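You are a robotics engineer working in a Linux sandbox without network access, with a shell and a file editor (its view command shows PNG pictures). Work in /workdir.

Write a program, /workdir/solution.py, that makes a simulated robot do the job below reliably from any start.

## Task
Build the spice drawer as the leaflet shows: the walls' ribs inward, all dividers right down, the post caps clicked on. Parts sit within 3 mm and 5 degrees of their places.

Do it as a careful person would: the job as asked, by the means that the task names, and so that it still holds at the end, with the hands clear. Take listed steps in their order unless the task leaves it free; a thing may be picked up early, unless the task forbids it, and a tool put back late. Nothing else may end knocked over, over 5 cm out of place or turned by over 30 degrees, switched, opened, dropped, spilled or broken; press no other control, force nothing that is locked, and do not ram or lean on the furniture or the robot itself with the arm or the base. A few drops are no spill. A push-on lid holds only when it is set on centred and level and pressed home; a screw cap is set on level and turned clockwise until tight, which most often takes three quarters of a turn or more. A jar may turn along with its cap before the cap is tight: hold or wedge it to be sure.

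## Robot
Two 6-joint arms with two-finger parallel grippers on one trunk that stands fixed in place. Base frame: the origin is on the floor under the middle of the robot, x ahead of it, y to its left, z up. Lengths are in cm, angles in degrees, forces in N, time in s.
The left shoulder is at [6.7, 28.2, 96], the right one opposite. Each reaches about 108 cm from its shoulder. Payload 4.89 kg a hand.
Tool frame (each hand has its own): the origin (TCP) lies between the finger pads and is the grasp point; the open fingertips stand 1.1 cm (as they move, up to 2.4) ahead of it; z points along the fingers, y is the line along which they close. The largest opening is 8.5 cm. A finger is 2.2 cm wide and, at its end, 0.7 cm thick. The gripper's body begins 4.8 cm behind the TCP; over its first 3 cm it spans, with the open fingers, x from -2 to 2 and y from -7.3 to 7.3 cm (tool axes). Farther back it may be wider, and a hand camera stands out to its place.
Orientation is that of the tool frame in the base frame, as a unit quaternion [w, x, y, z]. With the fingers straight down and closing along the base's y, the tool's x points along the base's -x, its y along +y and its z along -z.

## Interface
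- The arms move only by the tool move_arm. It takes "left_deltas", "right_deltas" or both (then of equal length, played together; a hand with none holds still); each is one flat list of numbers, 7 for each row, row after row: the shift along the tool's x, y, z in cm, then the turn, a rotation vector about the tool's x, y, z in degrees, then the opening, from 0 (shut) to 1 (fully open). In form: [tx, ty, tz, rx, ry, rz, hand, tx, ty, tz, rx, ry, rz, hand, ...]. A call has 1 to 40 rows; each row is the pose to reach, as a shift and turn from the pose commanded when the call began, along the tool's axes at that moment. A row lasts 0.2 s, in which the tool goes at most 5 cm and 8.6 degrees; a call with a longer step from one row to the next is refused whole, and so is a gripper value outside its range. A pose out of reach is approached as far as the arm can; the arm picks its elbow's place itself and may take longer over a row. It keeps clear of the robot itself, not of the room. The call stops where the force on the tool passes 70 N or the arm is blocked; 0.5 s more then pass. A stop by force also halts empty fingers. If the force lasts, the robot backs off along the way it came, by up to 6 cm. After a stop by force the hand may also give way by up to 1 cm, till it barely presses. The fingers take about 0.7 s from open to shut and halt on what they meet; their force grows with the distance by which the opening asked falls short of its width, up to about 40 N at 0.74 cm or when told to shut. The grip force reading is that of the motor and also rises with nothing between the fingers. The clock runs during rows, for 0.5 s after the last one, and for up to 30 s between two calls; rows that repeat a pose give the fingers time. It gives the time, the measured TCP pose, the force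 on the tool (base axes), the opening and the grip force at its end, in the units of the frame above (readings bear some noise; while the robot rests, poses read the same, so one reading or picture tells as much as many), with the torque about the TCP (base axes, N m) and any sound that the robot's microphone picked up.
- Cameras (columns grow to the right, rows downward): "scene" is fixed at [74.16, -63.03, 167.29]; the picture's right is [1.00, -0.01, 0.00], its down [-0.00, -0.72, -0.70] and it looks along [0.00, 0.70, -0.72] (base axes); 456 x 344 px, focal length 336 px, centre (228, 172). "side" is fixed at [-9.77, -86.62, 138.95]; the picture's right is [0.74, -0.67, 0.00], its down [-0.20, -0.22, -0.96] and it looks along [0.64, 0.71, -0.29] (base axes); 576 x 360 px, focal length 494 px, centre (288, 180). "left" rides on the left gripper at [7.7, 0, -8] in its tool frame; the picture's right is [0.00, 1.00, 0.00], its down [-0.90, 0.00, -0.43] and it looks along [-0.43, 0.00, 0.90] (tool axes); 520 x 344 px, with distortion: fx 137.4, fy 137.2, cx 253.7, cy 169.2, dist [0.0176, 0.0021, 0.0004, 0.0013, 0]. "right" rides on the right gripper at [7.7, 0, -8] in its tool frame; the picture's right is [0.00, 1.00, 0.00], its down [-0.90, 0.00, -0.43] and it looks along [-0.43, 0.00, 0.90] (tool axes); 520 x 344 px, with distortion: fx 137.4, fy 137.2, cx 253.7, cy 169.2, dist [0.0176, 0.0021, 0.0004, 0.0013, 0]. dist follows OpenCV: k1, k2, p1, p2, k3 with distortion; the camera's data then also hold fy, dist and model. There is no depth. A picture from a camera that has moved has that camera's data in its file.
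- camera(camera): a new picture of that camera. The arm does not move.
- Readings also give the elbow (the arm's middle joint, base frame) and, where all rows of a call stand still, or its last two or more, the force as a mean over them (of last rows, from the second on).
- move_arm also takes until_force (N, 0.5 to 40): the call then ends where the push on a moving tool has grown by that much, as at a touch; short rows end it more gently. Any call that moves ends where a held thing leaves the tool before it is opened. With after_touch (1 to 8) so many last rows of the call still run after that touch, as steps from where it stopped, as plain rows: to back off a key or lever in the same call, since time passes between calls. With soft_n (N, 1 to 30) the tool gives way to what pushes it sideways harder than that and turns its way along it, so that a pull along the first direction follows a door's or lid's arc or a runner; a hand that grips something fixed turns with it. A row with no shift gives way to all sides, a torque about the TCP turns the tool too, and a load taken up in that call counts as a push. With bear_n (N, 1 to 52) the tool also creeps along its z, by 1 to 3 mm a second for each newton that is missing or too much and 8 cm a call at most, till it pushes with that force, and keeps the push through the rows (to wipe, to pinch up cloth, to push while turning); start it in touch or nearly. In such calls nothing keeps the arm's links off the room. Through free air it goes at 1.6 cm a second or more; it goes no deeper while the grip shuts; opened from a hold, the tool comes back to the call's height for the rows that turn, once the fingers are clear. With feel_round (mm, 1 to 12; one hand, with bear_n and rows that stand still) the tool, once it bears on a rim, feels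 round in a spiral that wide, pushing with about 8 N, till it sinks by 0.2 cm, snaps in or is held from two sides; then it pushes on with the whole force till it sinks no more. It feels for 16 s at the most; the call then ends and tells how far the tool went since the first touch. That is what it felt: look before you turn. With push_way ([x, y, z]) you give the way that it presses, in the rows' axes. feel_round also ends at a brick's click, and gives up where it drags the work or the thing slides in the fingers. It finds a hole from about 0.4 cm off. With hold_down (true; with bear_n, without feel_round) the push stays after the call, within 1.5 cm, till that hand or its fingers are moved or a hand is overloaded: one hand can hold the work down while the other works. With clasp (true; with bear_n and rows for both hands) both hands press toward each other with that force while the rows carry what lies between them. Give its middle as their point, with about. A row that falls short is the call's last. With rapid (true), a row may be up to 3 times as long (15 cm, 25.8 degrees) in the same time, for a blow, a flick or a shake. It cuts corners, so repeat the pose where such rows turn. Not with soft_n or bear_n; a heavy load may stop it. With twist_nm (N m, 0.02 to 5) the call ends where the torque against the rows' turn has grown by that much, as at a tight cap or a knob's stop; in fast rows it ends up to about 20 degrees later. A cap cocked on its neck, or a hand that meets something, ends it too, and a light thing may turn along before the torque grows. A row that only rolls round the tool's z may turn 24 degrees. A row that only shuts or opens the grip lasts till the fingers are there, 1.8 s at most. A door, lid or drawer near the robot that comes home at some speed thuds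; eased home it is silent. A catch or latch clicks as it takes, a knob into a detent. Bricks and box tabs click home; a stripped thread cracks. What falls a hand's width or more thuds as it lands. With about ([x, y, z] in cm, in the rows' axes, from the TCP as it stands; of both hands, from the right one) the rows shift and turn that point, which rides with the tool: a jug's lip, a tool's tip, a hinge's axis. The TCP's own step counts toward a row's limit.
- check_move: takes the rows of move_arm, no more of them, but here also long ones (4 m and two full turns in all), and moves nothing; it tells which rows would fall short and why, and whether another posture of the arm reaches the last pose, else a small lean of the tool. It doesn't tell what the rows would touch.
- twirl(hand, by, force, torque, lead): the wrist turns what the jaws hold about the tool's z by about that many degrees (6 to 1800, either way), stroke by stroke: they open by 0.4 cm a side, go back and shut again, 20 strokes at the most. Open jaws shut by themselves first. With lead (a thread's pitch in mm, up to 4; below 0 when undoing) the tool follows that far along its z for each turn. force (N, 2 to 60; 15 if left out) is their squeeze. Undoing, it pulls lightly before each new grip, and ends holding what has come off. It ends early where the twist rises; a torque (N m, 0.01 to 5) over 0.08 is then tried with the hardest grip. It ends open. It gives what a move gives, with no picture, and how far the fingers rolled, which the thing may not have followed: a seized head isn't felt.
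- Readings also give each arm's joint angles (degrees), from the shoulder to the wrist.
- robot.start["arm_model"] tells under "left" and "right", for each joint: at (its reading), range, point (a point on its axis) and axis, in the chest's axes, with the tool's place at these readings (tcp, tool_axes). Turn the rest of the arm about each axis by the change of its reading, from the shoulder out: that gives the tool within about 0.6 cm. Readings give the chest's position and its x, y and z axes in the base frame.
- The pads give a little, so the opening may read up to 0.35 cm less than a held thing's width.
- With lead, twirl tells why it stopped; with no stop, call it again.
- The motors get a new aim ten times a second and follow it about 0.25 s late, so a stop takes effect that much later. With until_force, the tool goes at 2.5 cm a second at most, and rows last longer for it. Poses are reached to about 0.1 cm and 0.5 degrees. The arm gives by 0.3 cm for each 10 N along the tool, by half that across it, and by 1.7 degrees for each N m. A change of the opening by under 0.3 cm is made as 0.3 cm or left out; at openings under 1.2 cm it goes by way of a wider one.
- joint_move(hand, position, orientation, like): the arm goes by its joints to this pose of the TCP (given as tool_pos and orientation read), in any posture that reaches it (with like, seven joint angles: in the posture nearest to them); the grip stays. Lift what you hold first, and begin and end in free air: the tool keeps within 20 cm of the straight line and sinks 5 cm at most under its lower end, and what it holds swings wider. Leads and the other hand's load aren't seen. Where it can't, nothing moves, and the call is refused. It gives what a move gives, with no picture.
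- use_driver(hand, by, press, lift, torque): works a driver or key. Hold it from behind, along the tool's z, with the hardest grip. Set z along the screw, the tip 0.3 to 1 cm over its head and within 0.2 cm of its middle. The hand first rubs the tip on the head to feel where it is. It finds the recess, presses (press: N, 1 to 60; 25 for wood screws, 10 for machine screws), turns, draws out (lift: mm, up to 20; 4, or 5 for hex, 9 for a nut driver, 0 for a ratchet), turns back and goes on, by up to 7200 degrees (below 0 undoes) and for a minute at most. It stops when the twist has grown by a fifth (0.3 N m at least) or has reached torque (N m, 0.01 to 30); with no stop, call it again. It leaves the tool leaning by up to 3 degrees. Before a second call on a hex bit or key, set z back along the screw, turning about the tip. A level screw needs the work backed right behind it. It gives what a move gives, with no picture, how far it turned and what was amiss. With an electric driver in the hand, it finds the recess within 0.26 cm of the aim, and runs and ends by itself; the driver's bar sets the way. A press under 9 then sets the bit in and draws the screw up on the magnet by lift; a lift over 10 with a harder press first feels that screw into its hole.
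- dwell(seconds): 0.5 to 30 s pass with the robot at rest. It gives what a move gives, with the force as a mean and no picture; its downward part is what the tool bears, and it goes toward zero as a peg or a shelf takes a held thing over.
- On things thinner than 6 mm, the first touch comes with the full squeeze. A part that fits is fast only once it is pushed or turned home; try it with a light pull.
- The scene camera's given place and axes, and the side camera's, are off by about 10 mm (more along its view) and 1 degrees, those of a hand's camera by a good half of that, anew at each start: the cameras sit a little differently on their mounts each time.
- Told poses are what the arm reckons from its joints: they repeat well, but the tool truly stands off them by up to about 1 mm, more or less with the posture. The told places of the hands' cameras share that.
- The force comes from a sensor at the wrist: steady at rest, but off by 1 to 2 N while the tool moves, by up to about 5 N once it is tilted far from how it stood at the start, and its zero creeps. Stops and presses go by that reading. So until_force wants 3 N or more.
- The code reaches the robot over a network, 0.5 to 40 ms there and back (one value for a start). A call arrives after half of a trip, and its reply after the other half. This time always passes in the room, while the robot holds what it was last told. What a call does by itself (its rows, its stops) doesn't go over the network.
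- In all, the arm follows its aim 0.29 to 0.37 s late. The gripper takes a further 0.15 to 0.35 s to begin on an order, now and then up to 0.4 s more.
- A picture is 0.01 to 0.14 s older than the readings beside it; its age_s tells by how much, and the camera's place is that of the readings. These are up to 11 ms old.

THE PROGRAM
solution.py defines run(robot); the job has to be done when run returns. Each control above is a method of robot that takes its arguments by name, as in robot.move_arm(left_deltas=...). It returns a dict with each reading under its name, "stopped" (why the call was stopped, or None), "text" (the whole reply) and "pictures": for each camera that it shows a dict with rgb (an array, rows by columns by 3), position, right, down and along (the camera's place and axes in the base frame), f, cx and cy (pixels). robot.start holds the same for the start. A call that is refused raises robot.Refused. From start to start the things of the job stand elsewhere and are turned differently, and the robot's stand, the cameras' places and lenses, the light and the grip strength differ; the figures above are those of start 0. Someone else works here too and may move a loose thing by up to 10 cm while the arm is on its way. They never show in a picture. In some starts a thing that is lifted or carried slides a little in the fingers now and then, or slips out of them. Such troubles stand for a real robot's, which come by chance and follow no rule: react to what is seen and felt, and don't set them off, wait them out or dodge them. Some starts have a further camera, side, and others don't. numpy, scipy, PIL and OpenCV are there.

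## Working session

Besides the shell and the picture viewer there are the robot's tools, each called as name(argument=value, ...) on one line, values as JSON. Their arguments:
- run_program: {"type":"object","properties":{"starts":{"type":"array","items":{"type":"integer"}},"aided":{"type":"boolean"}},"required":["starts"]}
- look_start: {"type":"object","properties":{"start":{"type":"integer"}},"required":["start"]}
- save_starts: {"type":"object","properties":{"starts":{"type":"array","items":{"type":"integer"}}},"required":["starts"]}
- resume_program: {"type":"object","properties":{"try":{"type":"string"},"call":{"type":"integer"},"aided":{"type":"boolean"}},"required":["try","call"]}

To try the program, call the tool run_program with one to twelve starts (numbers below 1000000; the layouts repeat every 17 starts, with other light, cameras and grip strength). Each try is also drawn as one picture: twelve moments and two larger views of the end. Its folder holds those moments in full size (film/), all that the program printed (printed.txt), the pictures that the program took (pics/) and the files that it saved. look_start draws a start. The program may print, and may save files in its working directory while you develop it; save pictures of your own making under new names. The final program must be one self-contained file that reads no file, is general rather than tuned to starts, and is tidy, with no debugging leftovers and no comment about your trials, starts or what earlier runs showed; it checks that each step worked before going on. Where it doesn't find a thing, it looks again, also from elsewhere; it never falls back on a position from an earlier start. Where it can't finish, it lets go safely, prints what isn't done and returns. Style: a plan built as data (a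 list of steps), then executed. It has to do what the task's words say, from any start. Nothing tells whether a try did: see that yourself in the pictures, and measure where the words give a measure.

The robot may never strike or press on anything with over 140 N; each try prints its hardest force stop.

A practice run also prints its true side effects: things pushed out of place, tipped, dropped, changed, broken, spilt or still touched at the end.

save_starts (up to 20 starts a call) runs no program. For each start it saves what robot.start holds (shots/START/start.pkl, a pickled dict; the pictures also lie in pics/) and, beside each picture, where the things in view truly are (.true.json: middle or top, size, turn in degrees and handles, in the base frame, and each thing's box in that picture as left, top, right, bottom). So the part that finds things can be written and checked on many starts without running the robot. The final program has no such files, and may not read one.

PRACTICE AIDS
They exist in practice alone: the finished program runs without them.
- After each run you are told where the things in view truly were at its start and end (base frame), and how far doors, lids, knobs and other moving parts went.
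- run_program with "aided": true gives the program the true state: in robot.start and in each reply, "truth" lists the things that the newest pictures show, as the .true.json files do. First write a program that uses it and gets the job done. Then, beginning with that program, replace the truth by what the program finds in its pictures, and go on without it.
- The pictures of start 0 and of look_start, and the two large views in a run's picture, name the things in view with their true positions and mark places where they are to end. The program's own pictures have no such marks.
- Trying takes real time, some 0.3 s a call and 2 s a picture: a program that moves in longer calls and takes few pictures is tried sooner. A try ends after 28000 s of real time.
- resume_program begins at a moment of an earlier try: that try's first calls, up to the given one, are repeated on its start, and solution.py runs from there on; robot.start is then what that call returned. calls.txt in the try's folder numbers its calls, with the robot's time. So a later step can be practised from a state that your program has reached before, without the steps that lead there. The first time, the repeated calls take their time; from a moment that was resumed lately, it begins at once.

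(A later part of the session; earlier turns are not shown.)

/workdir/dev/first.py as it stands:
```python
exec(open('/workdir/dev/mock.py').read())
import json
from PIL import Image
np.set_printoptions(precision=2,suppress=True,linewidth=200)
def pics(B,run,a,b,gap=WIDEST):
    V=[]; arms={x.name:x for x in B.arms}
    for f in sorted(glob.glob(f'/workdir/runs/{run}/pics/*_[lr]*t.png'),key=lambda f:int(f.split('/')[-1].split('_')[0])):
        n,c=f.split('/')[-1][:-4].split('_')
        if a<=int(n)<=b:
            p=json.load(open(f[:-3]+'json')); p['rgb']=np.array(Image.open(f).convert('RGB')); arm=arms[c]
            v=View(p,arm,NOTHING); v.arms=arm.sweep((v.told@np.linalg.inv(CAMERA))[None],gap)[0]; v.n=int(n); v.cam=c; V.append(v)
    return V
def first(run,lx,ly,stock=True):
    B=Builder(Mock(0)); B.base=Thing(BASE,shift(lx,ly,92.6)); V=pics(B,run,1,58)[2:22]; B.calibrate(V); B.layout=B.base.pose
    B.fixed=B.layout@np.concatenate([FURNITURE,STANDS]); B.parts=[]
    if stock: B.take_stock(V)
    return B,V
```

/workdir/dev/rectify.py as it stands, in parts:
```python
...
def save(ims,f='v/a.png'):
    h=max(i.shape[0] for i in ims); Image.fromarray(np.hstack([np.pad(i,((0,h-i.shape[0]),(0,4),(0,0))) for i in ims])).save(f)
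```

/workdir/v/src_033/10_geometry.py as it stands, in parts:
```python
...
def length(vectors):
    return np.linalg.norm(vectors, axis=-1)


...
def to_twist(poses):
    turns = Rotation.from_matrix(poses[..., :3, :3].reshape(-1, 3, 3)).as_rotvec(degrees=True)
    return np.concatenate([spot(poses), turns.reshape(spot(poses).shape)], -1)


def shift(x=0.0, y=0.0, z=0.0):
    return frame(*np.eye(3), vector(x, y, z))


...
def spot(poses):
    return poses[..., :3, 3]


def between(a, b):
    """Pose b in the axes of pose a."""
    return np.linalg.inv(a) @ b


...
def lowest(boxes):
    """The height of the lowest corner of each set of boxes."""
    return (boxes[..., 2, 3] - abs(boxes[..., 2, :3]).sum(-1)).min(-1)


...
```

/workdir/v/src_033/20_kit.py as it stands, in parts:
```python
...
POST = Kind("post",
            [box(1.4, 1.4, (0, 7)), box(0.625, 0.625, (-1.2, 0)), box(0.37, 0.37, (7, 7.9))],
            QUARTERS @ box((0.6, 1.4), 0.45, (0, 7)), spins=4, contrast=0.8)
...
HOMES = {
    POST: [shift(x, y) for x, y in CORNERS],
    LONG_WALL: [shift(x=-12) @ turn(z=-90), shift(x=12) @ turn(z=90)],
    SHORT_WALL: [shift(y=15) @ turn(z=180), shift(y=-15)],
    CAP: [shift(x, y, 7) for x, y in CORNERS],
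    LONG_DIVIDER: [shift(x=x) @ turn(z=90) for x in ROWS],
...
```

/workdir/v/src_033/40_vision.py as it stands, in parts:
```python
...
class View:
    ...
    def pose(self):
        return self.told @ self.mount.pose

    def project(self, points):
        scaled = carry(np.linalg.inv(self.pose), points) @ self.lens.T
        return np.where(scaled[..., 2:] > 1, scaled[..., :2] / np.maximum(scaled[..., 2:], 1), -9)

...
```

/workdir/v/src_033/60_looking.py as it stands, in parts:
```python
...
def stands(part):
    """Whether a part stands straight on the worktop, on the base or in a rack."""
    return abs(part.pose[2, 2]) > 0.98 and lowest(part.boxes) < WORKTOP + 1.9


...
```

```bash
cd /workdir; export OMP_NUM_THREADS=1 OPENBLAS_NUM_THREADS=1; cat > /tmp/t_188.py <<'E'
exec(open('/workdir/dev/first.py').read())
import cv2
B,V=first('044_start188',82.3,-7,stock=False)
V={v.n:v for v in pics(B,'044_start188',260,600)}
tiles=[]
for n,bx in [(268,82.3),(278,82.3),(279,82.3),(282,82.3),(298,82.3),(300,82.3),(312,82.3),(316,82.3),(346,72.3),(400,72.3),(402,72.3),(415,72.3),(418,72.3),(555,78.8),(557,78.8),(586,78.8)]:
    v=V[n]; base=shift(x=bx-82.3)@B.layout; home=base@HOMES[POST][3]
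    c=v.project(spot(home@shift(z=3.5))[None]); c=(c[0] if isinstance(c,tuple) else c)[0]
    d=length(spot(v.pose)-spot(home@shift(z=3.5))); r=int(137*6.5/d)
    im=cv2.copyMakeBorder(v.image.clip(0,255).astype(np.uint8),200,200,200,200,cv2.BORDER_CONSTANT)
    x,y=int(c[0])+200,int(c[1])+200
    t=cv2.resize(im[y-r:y+r,x-r:x+r],(380,380),interpolation=cv2.INTER_CUBIC); cv2.putText(t,str(n),(5,20),0,.7,(255,255,0),2); tiles.append(t)
Image.fromarray(np.vstack([np.hstack(tiles[i:i+4]) for i in range(0,16,4)])).save('v/a.png')
E
python /tmp/t_188.py; sed -n 262,320p runs/044_start188/calls.txt | awk '{printf "%s | ", $0} NR%6==0{print ""}'
```

```text
262 580.7 s move_arm | 263 582.4 s move_arm | 264 584.0 s move_arm | 265 585.7 s move_arm | 266 588.6 s move_arm | 267 589.9 s move_arm | 
268 591.2 s move_arm | 269 592.9 s move_arm | 270 595.9 s move_arm | 271 595.9 s camera | 272 596.0 s camera | 273 600.9 s move_arm | 
274 603.8 s move_arm | 275 603.8 s camera | 276 608.4 s move_arm | 277 612.9 s move_arm | 278 612.9 s camera | 279 614.8 s move_arm | 
280 617.0 s move_arm | 281 618.9 s move_arm | 282 624.5 s move_arm | 283 624.6 s camera | 284 626.0 s move_arm | 285 626.0 s camera | 
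286 628.2 s move_arm | 287 631.2 s move_arm | 288 631.2 s camera | 289 638.5 s move_arm | 290 638.5 s camera | 291 642.3 s move_arm | 
292 642.4 s camera | 293 649.3 s move_arm | 294 649.3 s camera | 295 651.2 s move_arm | 296 653.4 s move_arm | 297 655.1 s move_arm | 
298 657.2 s move_arm | 299 662.8 s move_arm | 300 662.8 s camera | 301 667.2 s move_arm | 302 667.2 s camera | 303 670.9 s move_arm | 
304 671.0 s camera | 305 674.2 s move_arm | 306 676.4 s move_arm | 307 678.1 s move_arm | 308 681.1 s move_arm | 309 685.4 s move_arm | 
310 689.9 s move_arm | 311 690.0 s camera | 312 692.1 s move_arm | 313 692.1 s camera | 314 694.1 s move_arm | 315 698.3 s move_arm | 
316 698.3 s camera | 317 700.1 s move_arm | 318 702.4 s move_arm | 319 704.0 s move_arm | 320 705.9 s move_arm | Traceback (most recent call last):
  File "/tmp/t_188.py", line 12, in <module>
    t=cv2.resize(im[y-r:y+r,x-r:x+r],(380,380),interpolation=cv2.INTER_CUBIC); cv2.putText(t,str(n),(5,20),0,.7,(255,255,0),2); tiles.append(t)
cv2.error: OpenCV(4.12.0) /io/opencv/modules/imgproc/src/resize.cpp:4208: error: (-215:Assertion failed) !ssize.empty() in function 'resize'
```

View /workdir/v/a.png

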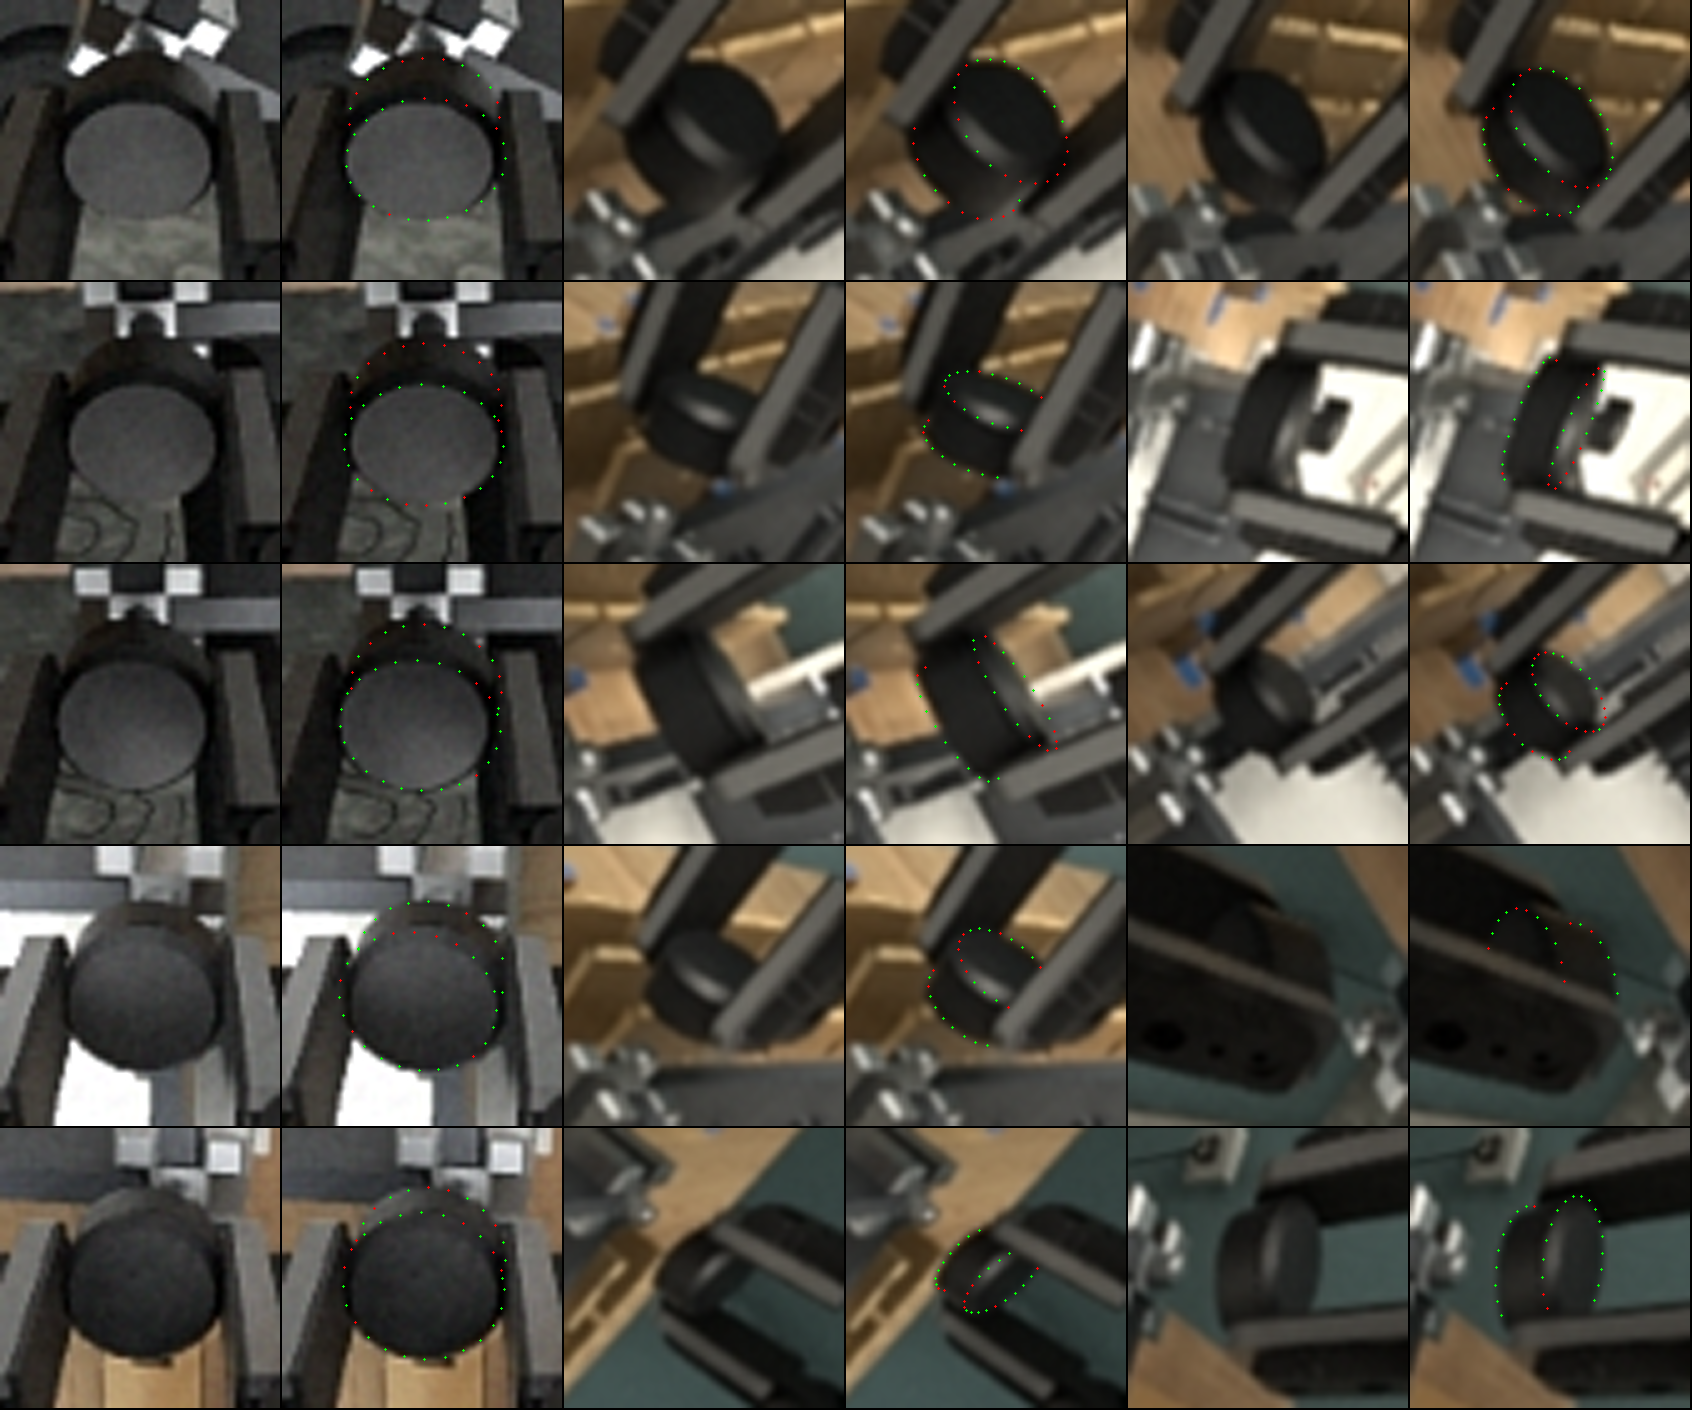

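```bash
cd /workdir; export OMP_NUM_THREADS=1 OPENBLAS_NUM_THREADS=1; sed -i 's/c=(c\[0\] if isinstance(c,tuple) else c)\[0\]/c=np.clip(np.ravel(c[0] if isinstance(c,tuple) else c)[:2],(0,0),(519,343))/; s/r=int(137\*6.5\/d)/r=min(int(137*6.5\/d),190)/' /tmp/t_188.py; python /tmp/t_188.py; sed -n 1,60p src/40_vision.py
```

```text
# ------------------------------------------------------------------------------------ vision

def squares(v):
    """The six distinct products of a vector's components."""
    return v[..., [0, 1, 2, 0, 0, 1]] * v[..., [0, 1, 2, 1, 2, 2]]


class View:
    """An undistorted picture of a hand camera, with the arms that stood in it."""

    def __init__(self, picture, arm, arms):
        u, _, v = np.linalg.svd(np.array([picture[k] for k in ("right", "down", "along")]))
        self.told = arm.bias @ frame(*(u @ v), np.array(picture["position"], float))
        self.mount, self.gains, self.arms = arm.mount, arm.gains, arms
        self.lens = np.array([[picture["f"], 0, picture["cx"]],
                              [0, picture["fy"], picture["cy"]], [0, 0, 1]])
        rgb = np.asarray(picture["rgb"], np.float32)
        maps = cv2.initUndistortRectifyMap(self.lens, np.array(picture["dist"], float), None,
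                                           self.lens, rgb.shape[1::-1], cv2.CV_32FC1)
        self.image = cv2.remap(rgb, *maps, cv2.INTER_CUBIC, borderMode=cv2.BORDER_REPLICATE)
        covered = cv2.remap(np.ones(rgb.shape[:2], np.uint8), *maps, cv2.INTER_NEAREST)
        self.filled = cv2.erode(covered, np.ones((7, 7)), borderValue=0)
        steps = length(self.image[2:] - self.image[:-2]) / 2
        self.faint = 1.5 + 1.5 * np.percentile(steps, 30)

    @property
    def pose(self):
        return self.told @ self.mount.pose

    def project(self, points):
        scaled = carry(np.linalg.inv(self.pose), points) @ self.lens.T
        return np.where(scaled[..., 2:] > 1, scaled[..., :2] / np.maximum(scaled[..., 2:], 1), -9)

    def rays(self, pixels):
        to_room = self.pose[:3, :3] @ np.linalg.inv(self.lens)
        return unit(vector(pixels[..., 0], pixels[..., 1], 1) @ to_room.T)

    def segments(self):
        """The long straight edges in the picture, each as the rays to its two ends."""
        grey = np.sqrt(255 * self.image.clip(0, 255).mean(-1)).astype(np.uint8)
        ends = cv2.createLineSegmentDetector().detect(grey)[0]
        ends = np.reshape([] if ends is None else ends, (-1, 2, 2))
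        return self.rays(ends[length(ends[:, 0] - ends[:, 1]) > 20])

    @staticmethod
    def sample(image, pixels, how=cv2.INTER_LINEAR):
        return cv2.remap(image, pixels.astype(np.float32), None, how)

    def colours(self, points):
        """The colours seen at rows of points, less the camera's cast."""
        return self.sample(self.image, self.project(points)) * self.gains

    def shows(self, points, directions, solids):
        """Which of these edge points are in sight."""
        if not len(points):
            return np.zeros(0, bool)
        eye = spot(self.pose)
        seen = ((self.sample(self.filled, self.project(points)[None])[0] > 0.5)
                & (abs(dot(unit(points - eye), directions)) < 0.96))
        seen[seen] = ~screened(eye, points[seen], np.concatenate([self.arms, solids]))
```

View /workdir/v/a.png

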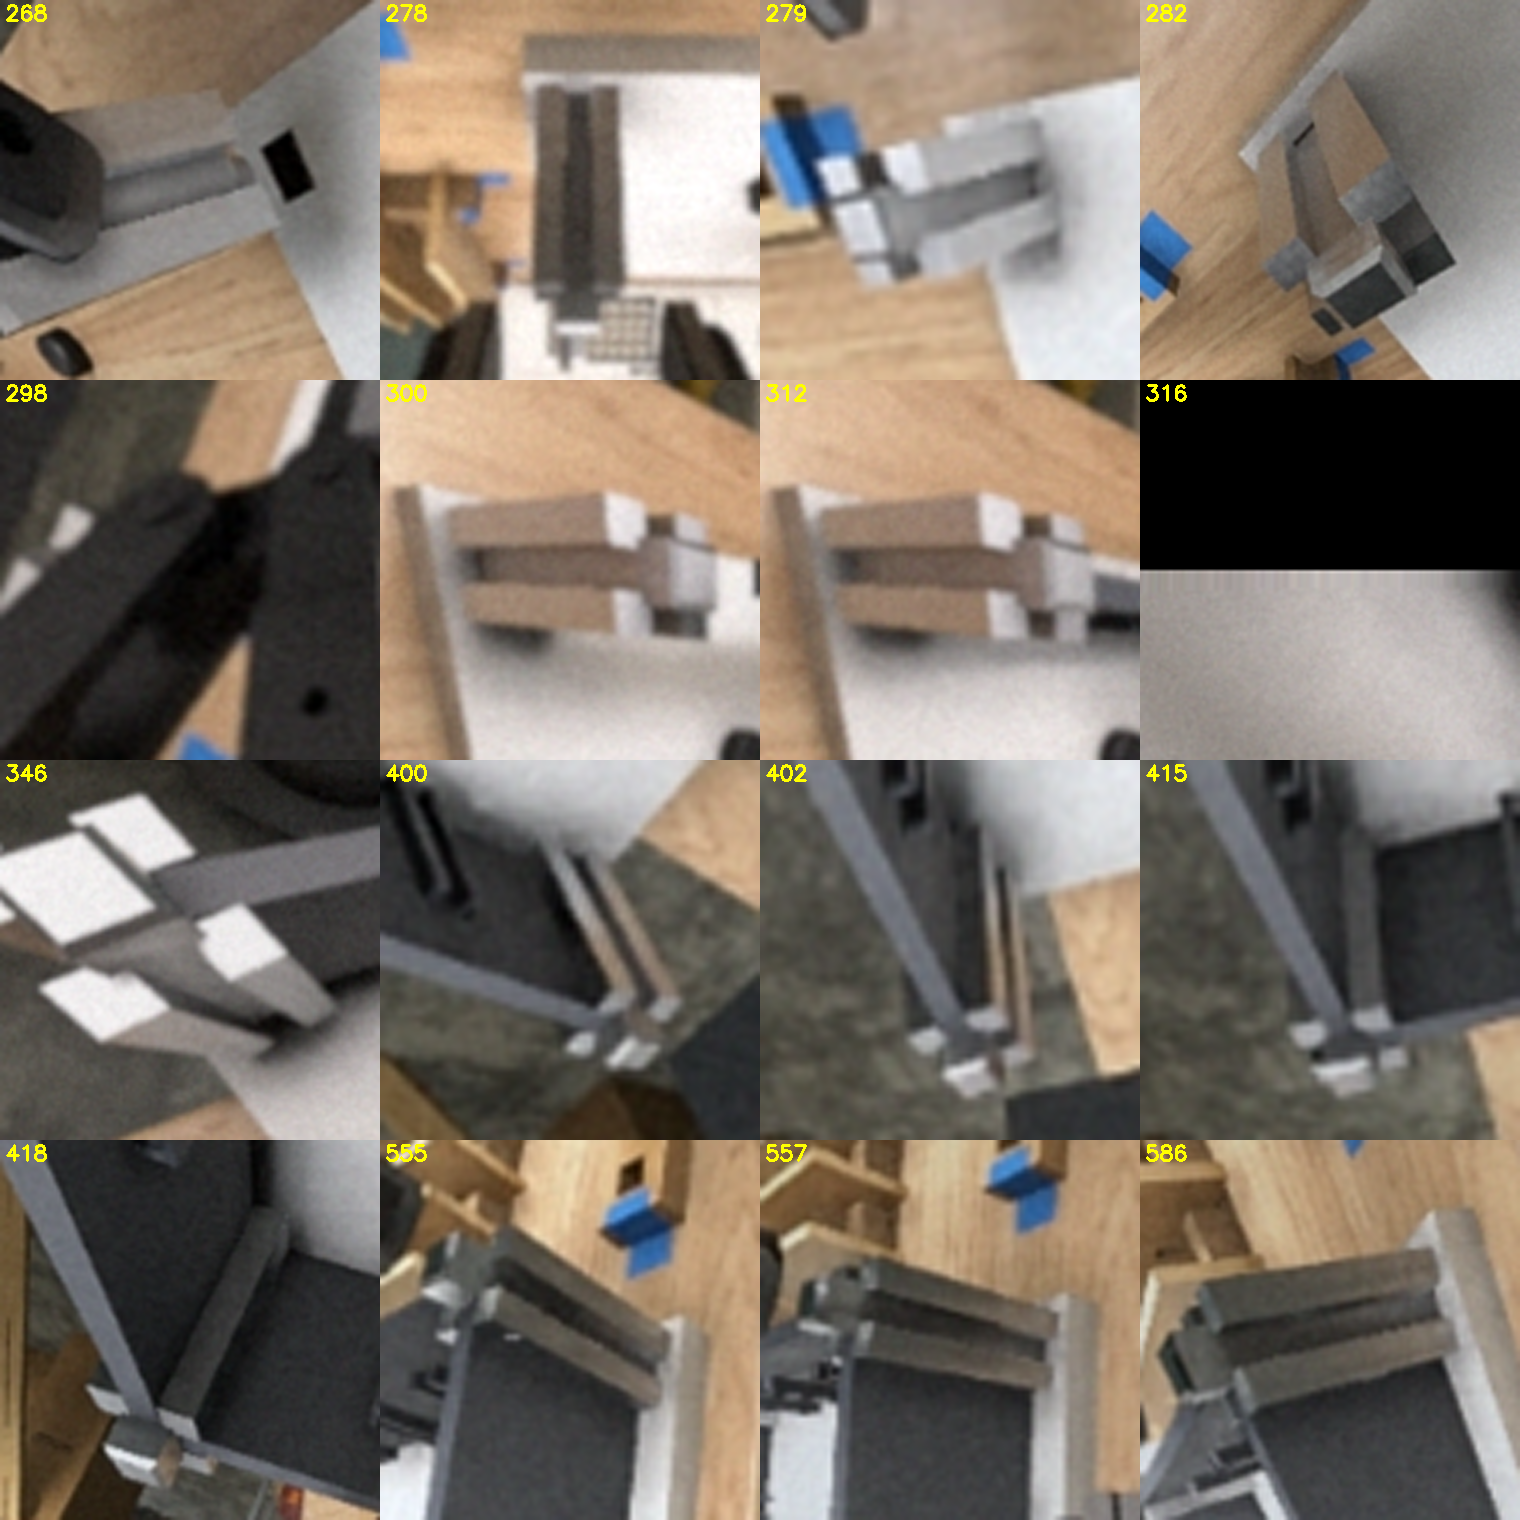

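```bash
cd /workdir; export OMP_NUM_THREADS=1 OPENBLAS_NUM_THREADS=1; cat > /tmp/t_188b.py <<'E'
exec(open('/workdir/dev/first.py').read())
import cv2
B,V0=first('044_start188',82.3,-7)
for p in B.parts:
    if p.kind is POST: print(p.middle,to_twist(between(B.layout,p.pose)),p.pose[:3,2],stands(p),lowest(p.boxes))
V={v.n:v for v in pics(B,'044_start188',1,600)}
print([v.n for v in V0])
tiles=[]
for v in [*V0[10:13],*V0[17:],V[255],V[257],V[259],V[266],V[268],V[270]]:
    t=cv2.resize(v.image.clip(0,255).astype(np.uint8),(572,378),interpolation=cv2.INTER_CUBIC); cv2.putText(t,str(v.n),(5,20),0,.7,(255,255,0),2); tiles.append(t)
Image.fromarray(np.vstack([np.hstack(tiles[i:i+3]) for i in range(0,12,3)])).save('v/a.png')
E
python /tmp/t_188b.py; sed -n 155,250p src/40_vision.py
```

```text
[69.76 31.41 95.56] [-12.52  38.42  -0.55   0.46   0.01  15.81] [ 0.   -0.01  1.  ] True 90.85602591162335
[67.13 11.37 93.33] [-17.37  20.85  -0.3   30.48  68.64 -41.7 ] [ 0.64 -0.71  0.29] False 90.96451269247945
[ 67.93 -45.36  92.37] [-14.34 -34.88  -0.25  69.96 -68.52  68.76] [ 0. -1. -0.] False 90.93870932358044
[ 73.07 -27.61  92.73] [ -8.06 -23.91  -0.27 -78.72  51.81  83.41] [-0.32  0.94  0.11] False 90.85064181698469
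[7, 10, 12, 14, 17, 19, 21, 24, 26, 29, 33, 35, 38, 40, 42, 45, 47, 50, 52, 55]
        for thing, twist in zip(things, step.reshape(-1, 6)):
            thing.pose = thing.pose @ from_twist(twist)


def evidence(part, edges, views, others):
    """How many of the part's edge points the pictures confirm, and how many they show."""
    solids = np.concatenate([others, part.boxes])
    found = [sightings(part.pose, edges, view, solids, 1.5) for view in views]
    return (sum(sure @ np.exp(-(offset / 0.9) ** 2) for _, offset, sure, _ in found),
            sum(len(points) for points, *_ in found))


def agreement(part, edges, views, others):
    confirmed, shown = evidence(part, edges, views, others)
    return confirmed / (shown + 10) / part.kind.contrast


def quality(part, views, others):
    """The confirmed share of a part's edges, or of a plate's outline where that is clearer."""
    return max(agreement(part, edges, views, others)
               for edges in (part.kind.edges, part.kind.outline)[:1 + part.kind.plate])


def novelty(part, views, others):
    """The share of a part's outline that the pictures confirm and no other solid explains. It
    takes edges that face two ways, as any long line would confirm one of them."""
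    solids, sums = np.concatenate([others, part.boxes]), np.zeros((2, 2))
    for view in views:
        points, offset, sure, rates = sightings(part.pose, part.kind.outline, view, solids, 1.5)
        own = ~near_edges(points, others, 0.7)
        new, counted = own * sure * np.exp(-(offset / 0.9) ** 2), own | (not part.kind.plate)
        for row, weights in zip(sums, (new, counted)):
            row += weights.sum(), 2 * np.linalg.eigvalsh(unit(rates).T * weights @ unit(rates))[1]
    share, crosswise = sums[0] / (sums[1] + 25)
    return np.cbrt(share ** 2 * crosswise) / part.kind.contrast


def settle(part, doubt, views, others, tries, moves=np.eye(4)):
    """Fits a part from first guesses around each of the moves and keeps the best fit. Returns
    its quality."""
    scatter = np.random.default_rng(0).uniform(-1, 1, (tries, 6)) * doubt
    scatter *= np.linspace(0, 1.5, tries)[:, None] ** 0.5
    fits = [Thing(part.kind, pose) for pose in chain(part.pose, moves, from_twist(scatter))]
    for fit in fits:
        refine({fit: doubt}, views, others, (5, 3, 2, 1.5))
    counts = np.array([evidence(fit, part.kind.edges, views, others) for fit in fits])
    part.pose = fits[np.argmax(counts @ (1, -0.25))].pose
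    refine({part: doubt}, views, others, (1.5, 1.5))
    return quality(part, views, others)


def reconsider(part, doubt, views, others, tries, moves):
    """Fits a part where it is thought to be, unless it fits clearly better after one of the
    moves. Returns the quality of the fit."""
    rival = Thing(part.kind, part.pose)
    mark = settle(part, doubt, views, others, tries)
    better = settle(rival, doubt, views, others, 1, moves)
    if better > 1.15 * mark:
        part.pose, mark = rival.pose, better
    return mark


def white(base, views):
    """The colour in which the views show the white base."""
    points = carry(base.pose, vector(*grid(range(-9, 10, 3), range(-12, 13, 3)), 0))
    found = [view.colours(points[None])[0, view.shows(points, 0 * UP, NOTHING)] for view in views]
    return np.median(np.concatenate(found), 0)


def right_colour(kind, poses, views, others=NOTHING):
    """For each pose, whether the colour seen there suits the kind: wood, or else grey, which is
    dark but for the posts."""
    crown = shift(x=np.linspace(-0.3, 0.3, 5) * kind.length, z=kind.height - 0.2)
    points = spot(poses[:, None] @ (shift(z=np.arange(2, 7)) if kind is POST else crown))
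    shown, suited = 0, 0
    for view in views if len(poses) else ():
        red, _, blue = np.moveaxis(view.colours(points), -1, 0)
        seen = view.shows(points.reshape(-1, 3), 0 * UP, others).reshape(red.shape)
        wood = red - blue > 0.12 * (red + blue + 20)
        suits = wood if kind.wooden else ~wood & ((red + blue < 300) | (kind is POST))
        shown, suited = shown + seen.sum(1), suited + (seen & suits).sum(1)
    return np.broadcast_to(suited > (0.15 if kind is POST else 0.4) * shown, len(poses))


def upturned(cap, views, others):
    """Whether the dark hole shows on the face of a cap that is taken for its top."""
    vote = 0
    for view in views:
        facing = unit(spot(view.pose) - cap.middle) @ cap.pose[:3, 2]
        hole, ring = (carry(cap.pose, rim(radius, 1.22 * (facing > 0), 12)[:, :3])
                      for radius in (0.15, 0.85))
        if abs(facing) > 0.45 and view.shows(hole, 0 * UP, others).all():
            inner, outer = view.colours(np.array([hole, ring])).mean(-1)
            vote += facing * (0.72 - inner.mean() / max(np.median(outer), 1))
    return vote > 0
```

View /workdir/v/a.png

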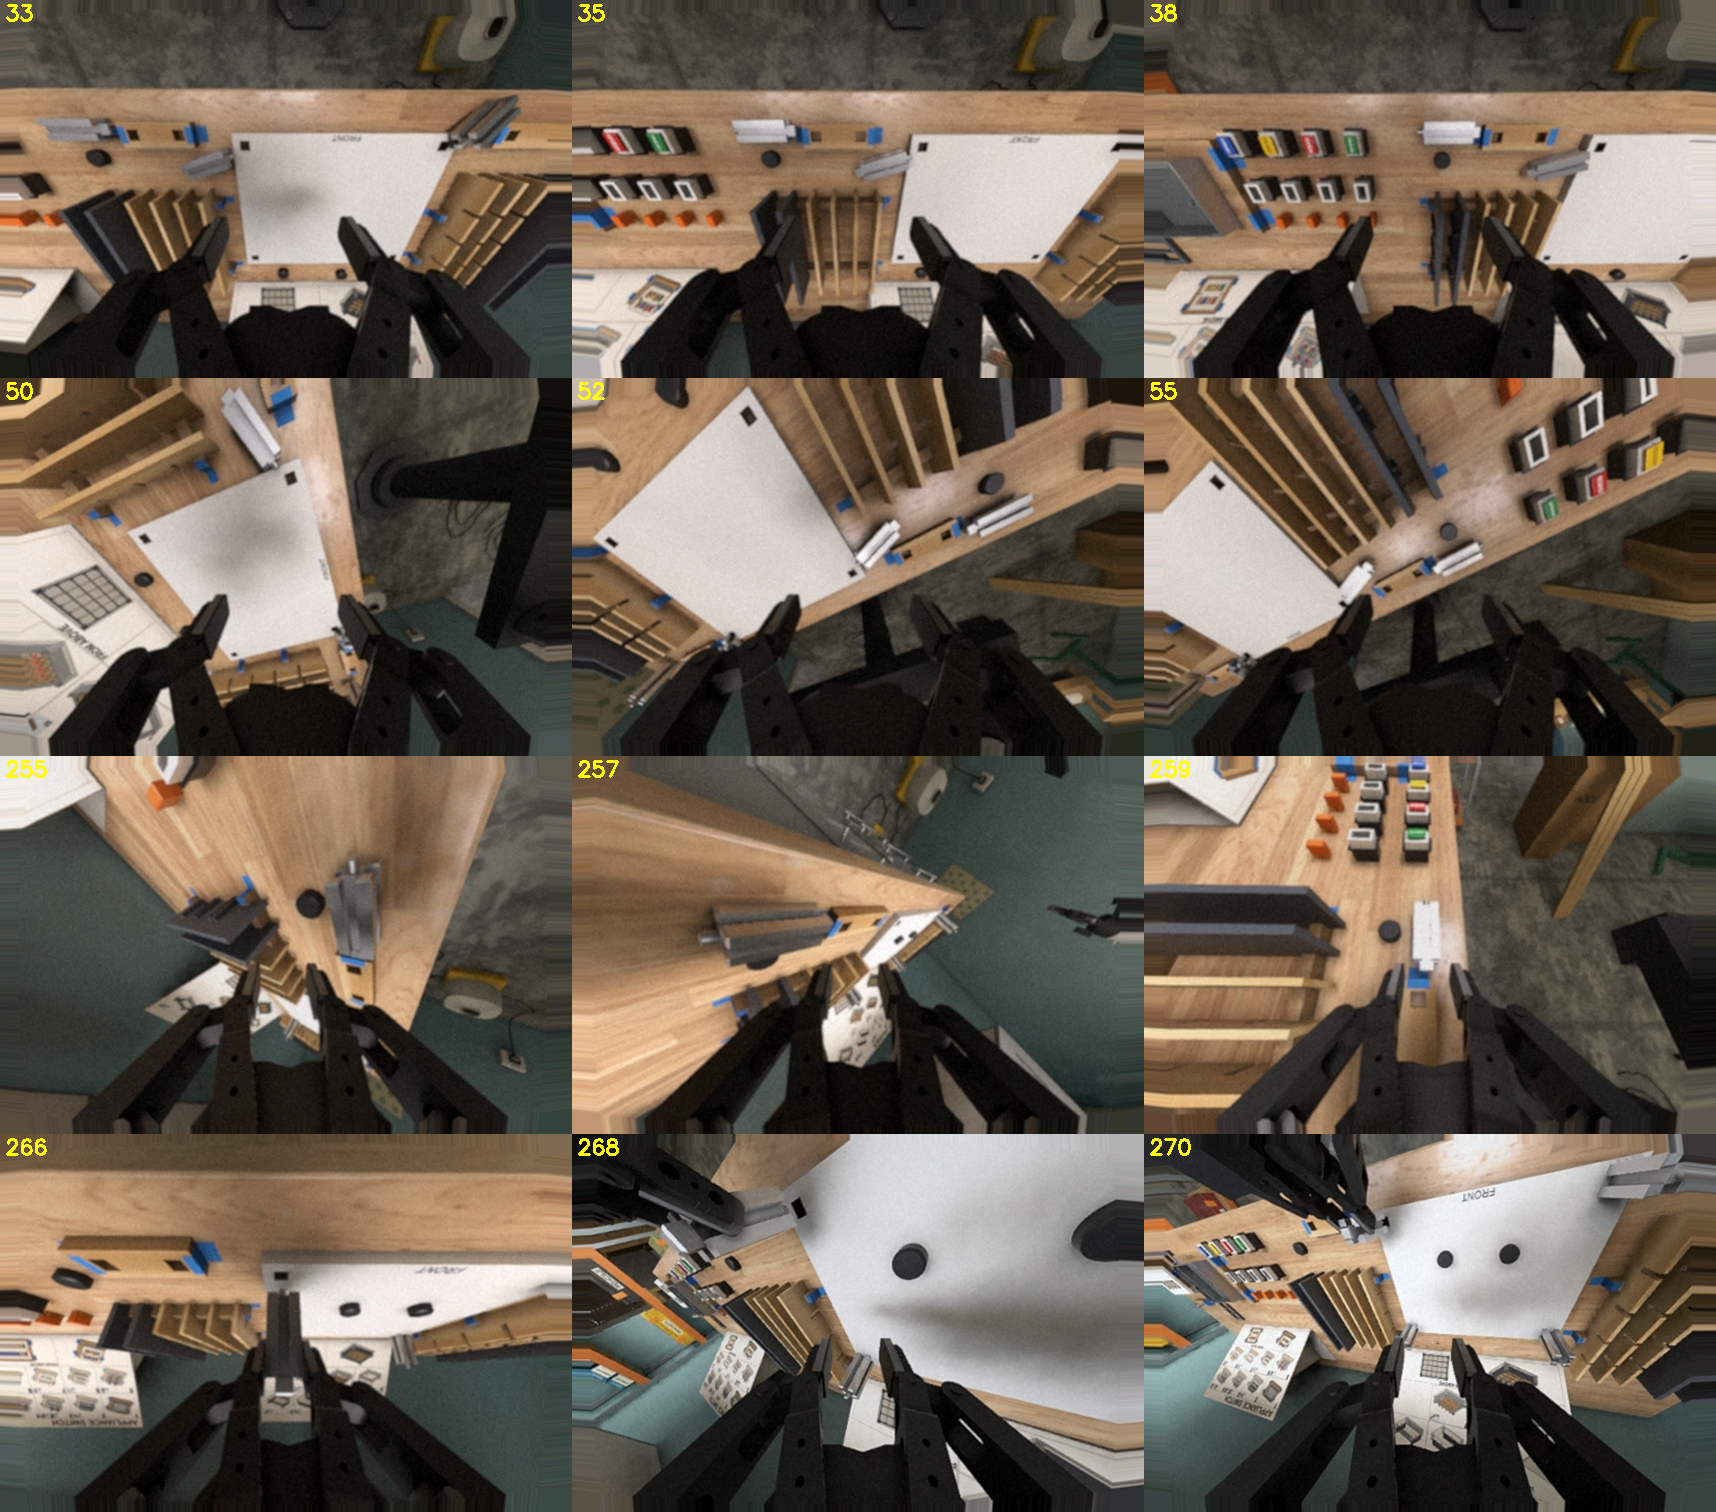

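```bash
cd /workdir; export OMP_NUM_THREADS=1 OPENBLAS_NUM_THREADS=1; grep -n "def overlay\|def sheet" -A14 dev/*.py | head -60; sed -n 60,156p src/40_vision.py; cat src/65_grasping.py
```

```text
dev/surv.py:5:def sheet(ims,cols,f='/workdir/v/a.png',scale=1):
dev/surv.py-6-    ims=[cv2.resize(np.asarray(i).astype(np.uint8),None,fx=scale,fy=scale,interpolation=cv2.INTER_CUBIC) for i in ims]
dev/surv.py-7-    h=max(i.shape[0] for i in ims); w=max(i.shape[1] for i in ims)
dev/surv.py-8-    ims=[np.pad(i,((0,h-i.shape[0]+2),(0,w-i.shape[1]+2),(0,0))) for i in ims]
dev/surv.py-9-    while len(ims)%cols: ims.append(0*ims[0])
dev/surv.py-10-    Image.fromarray(np.vstack([np.hstack(ims[k:k+cols]) for k in range(0,len(ims),cols)])).save(f)
dev/surv.py-11-class Dummy:
dev/surv.py-12-    start=pickle.load(open('/workdir/shots/0/start.pkl','rb'))
dev/surv.py-13-def views_of(d):
dev/surv.py-14-    arms=[Arm(Dummy,'left'),Arm(Dummy,'right')]; V=[]
dev/surv.py-15-    for s in d['shots']:
dev/surv.py-16-        bx=np.concatenate([np.concatenate([a.skeleton(a.posture(T)[0])[1],T@hand_boxes(g)]) for a,T,g in zip(arms,s['poses'],s['gaps'])])
dev/surv.py-17-        v=View(s['pic'],arms[s['arm']=='right'],bx); v.tag=s['tag']; v.arm=s['arm']; V.append(v)
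dev/surv.py-18-    return arms,V
dev/surv.py-19-NONE=np.zeros((0,4,4))
dev/surv.py:20:def overlay(v,parts,others=NONE,s=2,around=None,r=60):
dev/surv.py-21-    im=np.clip(v.image,0,255).astype(np.uint8); o=np.zeros(2)
dev/surv.py-22-    if around is not None:
dev/surv.py-23-        c=v.project(np.array([around]))[0]; o=np.round(c-r); im=cv2.warpAffine(im,np.float32([[1,0,-o[0]],[0,1,-o[1]]]),(2*r,2*r))
dev/surv.py-24-    im=cv2.resize(im,None,fx=s,fy=s,interpolation=cv2.INTER_CUBIC)
dev/surv.py-25-    solids=np.concatenate([others,*(p.boxes for p in parts)])
dev/surv.py-26-    for p in parts:
dev/surv.py-27-        P,off,sure,_=sightings(p.pose,p.kind.edges,v,solids,1.5)
dev/surv.py-28-        if len(P):
dev/surv.py-29-          for u,g in zip(v.project(P),sure*np.exp(-(off/.9)**2)):
dev/surv.py-30-            cv2.circle(im,tuple(int(round(a)) for a in (u-o+.5)*s-.5),1,(0,255,0) if g>.25 else (255,0,0),-1)
dev/surv.py-31-    return im
dev/surv.py-32-def calibrated(n):
dev/surv.py-33-    cal=pickle.load(open('/workdir/v/cal.pkl','rb')); d=survey(n); arms,V=views_of(d)
dev/surv.py-34-    for a,m in zip(arms,cal[n][0]):
        seen[seen] = ~screened(eye, points[seen], np.concatenate([self.arms, solids]))
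        return seen

    def slant(self, points, directions):
        """Where edge points lie in the picture, which way the edge and its normal run there,
        and by how many pixels the edge moves for each cm."""
        pixels = self.project(points)
        rates = (self.project(points[:, None] + 0.01 * np.eye(3)) - pixels[:, None]) / 0.01
        along = unit((directions[:, :, None] * rates).sum(1))
        across = along[:, ::-1] * (-1, 1)
        return pixels, along, across, dot(rates, across[:, None])

    def match(self, points, directions, reach):
        """Seeks the picture's edge beside each edge point. Gives the offset in pixels, how sure
        the match is, and the rates of slant."""
        pixels, along, across, rates = self.slant(points, directions)
        steps = np.arange(-reach - 1, reach + 1.1, 0.5)
        line = pixels[:, None] + steps[:, None] * across[:, None]
        strips = [self.sample(self.image, line + k * along[:, None], cv2.INTER_CUBIC)
                  for k in (-1, 0, 1)]
        profile = sum(strips) / 3
        slope = length(profile[:, 2:] - profile[:, :-2])
        skew = length(strips[2] - strips[0])[:, 2:-2] / 2
        left, middle, right = slope[:, :-2], slope[:, 1:-1], slope[:, 2:]
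        sure = np.maximum(middle - 2 * skew - self.faint / 2, 0)
        sure = sure / (sure + self.faint * reach ** 2 / 2.25) * (middle >= left) * (middle > right)
        best = np.arange(len(points)), (sure * np.exp(-(steps[2:-2] / reach) ** 2)).argmax(1)
        bulge = np.minimum(left - 2 * middle + right, -1e-6)[best]
        offset = steps[2:-2][best[1]] + np.clip((left - right)[best] / bulge, -1, 1) / 4
        return offset, sure[best], rates

    def edge_tensors(self, blur, known):
        """For each pixel, a quadratic form that tells how well a direction in space runs along
        the picture's edge there, in small whole numbers. The edges of the arms and of known
        solids are left out."""
        smooth = cv2.GaussianBlur(self.image, (0, 0), 0.7)
        dy, dx = np.gradient(smooth, axis=(0, 1))
        slope = np.sqrt(dot(dx, dx) + dot(dy, dy))
        angle = np.arctan2(2 * dot(dx, dy), dot(dx, dx) - dot(dy, dy)) / 2
        pixels = np.dstack(np.indices(slope.shape)[::-1])
        across = np.dstack([np.cos(angle), np.sin(angle)])
        crest = ((slope >= self.sample(slope, pixels + across))
                 & (slope >= self.sample(slope, pixels - across))
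                 & (slope > self.faint) & (self.filled > 0))
        rays = self.rays(pixels[crest])
        normals = unit(np.cross(rays, self.rays(pixels[crest] + across[crest, ::-1] * (-1, 1))))
        eye = spot(self.pose)
        hits = eye + 99 * rays * first_hits(eye, eye + 99 * rays, swollen(known, 0.15))[:, None]
        weight = ((1 - self.faint / slope[crest]) * ~near_edges(hits, known, 0.2)
                  * ~screened(eye, eye + 22 * rays, swollen(self.arms, 0.3)))
        tensors = np.zeros((*slope.shape, 6), np.float32)
        tensors[crest] = weight[:, None] * (squares(np.cross(normals, rays)) - squares(normals))
        return (cv2.GaussianBlur(tensors, (0, 0), blur) * 1500 * blur).round().astype(np.int16)


def leverage(pose, points, rates):
    """The pixels by which edges move for each cm and degree of a twist of the pose."""
    rates = rates @ pose[:3, :3]
    return np.hstack([rates, np.radians(np.cross(carry(np.linalg.inv(pose), points), rates))])


def sightings(pose, edges, view, solids, reach):
    points, directions = placed(edges, pose)
    seen = view.shows(points, directions, solids)
    if not seen.any():
        return points[seen], np.zeros(0), np.zeros(0), points[seen]
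    return points[seen], *view.match(points[seen], directions[seen], reach)


def refine(doubts, views, others, reaches=(3, 2, 1.5)):
    """Fits the poses of parts and camera mounts to the pictures' edges. Doubts gives, for each
    of them, how far it may be off along and about its own axes. Others may hide them."""
    things = list(doubts)
    parts = [thing for thing in things if thing.kind]
    first = np.array([thing.pose for thing in things])
    stiffness = np.concatenate([doubts[thing] for thing in things]) ** -2.0
    for reach in reaches:
        solids = np.concatenate([others, *(part.boxes for part in parts)])
        found = []
        for view in views:
            for part in parts:
                points, offset, sure, rates = sightings(part.pose, part.kind.edges, view,
                                                        solids, reach)
                levers = np.zeros((len(points), len(things), 6))
                levers[:, things.index(part)] = leverage(part.pose, points, rates)
                if view.mount in doubts:
                    levers[:, things.index(view.mount)] = -leverage(view.pose, points, rates)
                found.append((levers.reshape(-1, 6 * len(things)), offset, sure))
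        levers, offset, sure = (np.concatenate(column) for column in zip(*found))
        moved = to_twist(between(first, np.array([thing.pose for thing in things]))).ravel()
        step = np.zeros(len(moved))
        for softness in (0.6, 0.4, 0.3, 0.25, 0.2):
            weight = 2 * sure / (1 + ((offset - levers @ step) / (softness * reach)) ** 2)
            step = np.linalg.solve(levers.T * weight @ levers + np.diag(stiffness),
                                   levers.T * weight @ offset - stiffness * moved)
        for thing, twist in zip(things, step.reshape(-1, 6)):
            thing.pose = thing.pose @ from_twist(twist)
# ---------------------------------------------------------------------------------- grasping

APPROACH = 5.5

# Poses of the shut hand over a point that it presses on, with the lowest edge of its tips there.
TAMPS = chain(turn(z=np.arange(0, 360, 30)),
              [turn(y=tilt) @ shift(x=-np.sign(tilt)) for tilt in range(-45, 46, 15)],
              DOWN @ shift(z=-fingertip(0)))

# The upright hand with just one side of its tips over that point, for a point close to a wall.
SIDE_TAMPS = QUARTERS @ shift(x=1) @ DOWN @ shift(z=-fingertip(0))


def headroom(kind, pose, solids):
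    """How far a part has to rise from a pose to be clear of the solids."""
    rises = np.arange(2.5, 10.1, 0.5)
    clear = clearance(shift(z=rises)[:, None] @ pose @ kind.solids, solids) > 0.95
    return rises[np.argmax(clear)]


def awkwardness(arm, tools, opening, solids, rise):
    """For each tool pose, how hard it is to come in along the fingers and to rise from there."""
    ways = [*(tools @ shift(z=-back) for back in np.linspace(0, APPROACH, 4)),
            *(shift(z=up) @ tools for up in np.linspace(rise, 0, 3, endpoint=False))]
    angles, reached = arm.posture(np.array(ways))
    cost = np.where(reached.all(0), 8 * np.maximum(0.65 - angles[..., 2].min(0), 0), np.inf)
    margins = np.r_[[0.5] * 4, [0] * 8, [0.3] * 4][:, None, None]
    for way in ways:
        left = np.isfinite(cost)
        if left.any():
            room = clearance(swollen(arm.sweep(way[left], opening), margins), solids, 0.5)
            cost[left] += np.where(room > 0.1, 0.2 / np.maximum(room, 0.1) - 0.4, np.inf)
    return cost


def pinches(x, z, tilt, width, push=0):
    """Tool poses that bring the fingertips, shut on a width along y, to points of the xz plane."""
    return shift(x, 0, z) @ turn(y=tilt) @ DOWN @ shift(z=push - fingertip(width))


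class Grasps:
    """Tool poses, in a part's axes, that grip it by one width, and what speaks against each."""

    def __init__(self, kind, width, sides, tools, flaws):
        self.kind, self.width, self.opening = kind, width, width + 1
        tools = chain(sides, tools)
        free = clearance(tools[:, None] @ hand_boxes(self.opening), kind.solids) > 0.1
        self.tools, self.flaws = tools[free], np.resize(flaws, len(tools))[free]

    def costs(self, arm, pose, solids):
        """For each grasp, its cost with the part at a pose and the best spin of the part."""
        spins = self.kind.spins
        costs = awkwardness(arm, chain(pose, spins, self.tools), self.opening,
                            np.concatenate([solids, pose @ self.kind.solids]),
                            headroom(self.kind, pose, solids)).reshape(len(spins), -1)
        return costs.min(0), spins[costs.argmin(0)]


def building_grasps(kind):
    """The grasps by which a part can be built in."""
    if kind is POST:
        z, push, tilt = grid((5.8, 4.9, 4, 3, 2, 1.2, 0.4), (1, 0.3, -0.45), range(-120, 121, 15))
        x, flaws = 0, abs(tilt) / 60 + (1 - push) ** 2 + abs(z - 4.5) / 4
    elif kind is CAP:
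        tilt, lift = grid(range(-48, 49, 6), (0.3, 0.55))
        x, push = -np.sin(np.radians(tilt)), 0
        z, flaws = lift + 1.1 * abs(x), abs(tilt) / 30 + 6 * (lift - 0.3)
    else:
        x, depth, tilt = grid(np.arange(-3, 4) * 2.91, (2.9, 1.8), range(-48, 49, 8))
        z, push = kind.height - depth, 0
        flaws = abs(tilt) / 30 + (x / 5.8) ** 2 + 2.9 - depth
    return Grasps(kind, kind.width, kind.flips[::2], pinches(x, z, tilt, kind.width, push), flaws)


def rescue_grasps(kind):
    """Further sets of grasps, by which a fallen part is taken up for the other hand."""
    usual = GRASPS[kind]
    upturned = Grasps(kind, kind.width, kind.flips[1], usual.tools, usual.flaws)
    if kind is POST:
        return [usual, upturned]
    if kind is CAP:
        tilt = np.r_[-120:-59:15, 60:121:15]
        by_rim = Grasps(kind, kind.width, np.eye(4), pinches(0, 0.6, tilt, kind.width, 0.4), 1)
        return [usual, upturned, by_rim]
    x, tilt = grid(np.arange(-5, 6) * 2.1, range(-45, 46, 15))
    flaws = abs(tilt) / 20 + (x / 6) ** 2
    by_brim = Grasps(kind, kind.width, chain(kind.flips[:2], turn(z=[0, 180])),
                     pinches(x, kind.height - 1.2, tilt, kind.width), flaws + 2)
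    sides = chain(shift(z=kind.height / 2), turn(x=[90, -90]), turn(z=[0, 180]))
    z = 0.13 - kind.width / 2 + 1.1 * abs(np.sin(np.radians(tilt)))
    rolls = np.array([0, -14, 14])
    rolled = turn(x=rolls) @ shift(z=-0.9 * kind.height / 2 * abs(np.sin(np.radians(rolls))))
    by_edges = Grasps(kind, kind.height, sides, chain(rolled, pinches(x, z, tilt, kind.height)),
                      np.add.outer(abs(rolls) / 4, flaws).ravel())
    return [usual, upturned, by_brim, by_edges]


GRASPS = {kind: building_grasps(kind) for kind in HOMES}
RESCUES = {kind: rescue_grasps(kind) for kind in HOMES}
```

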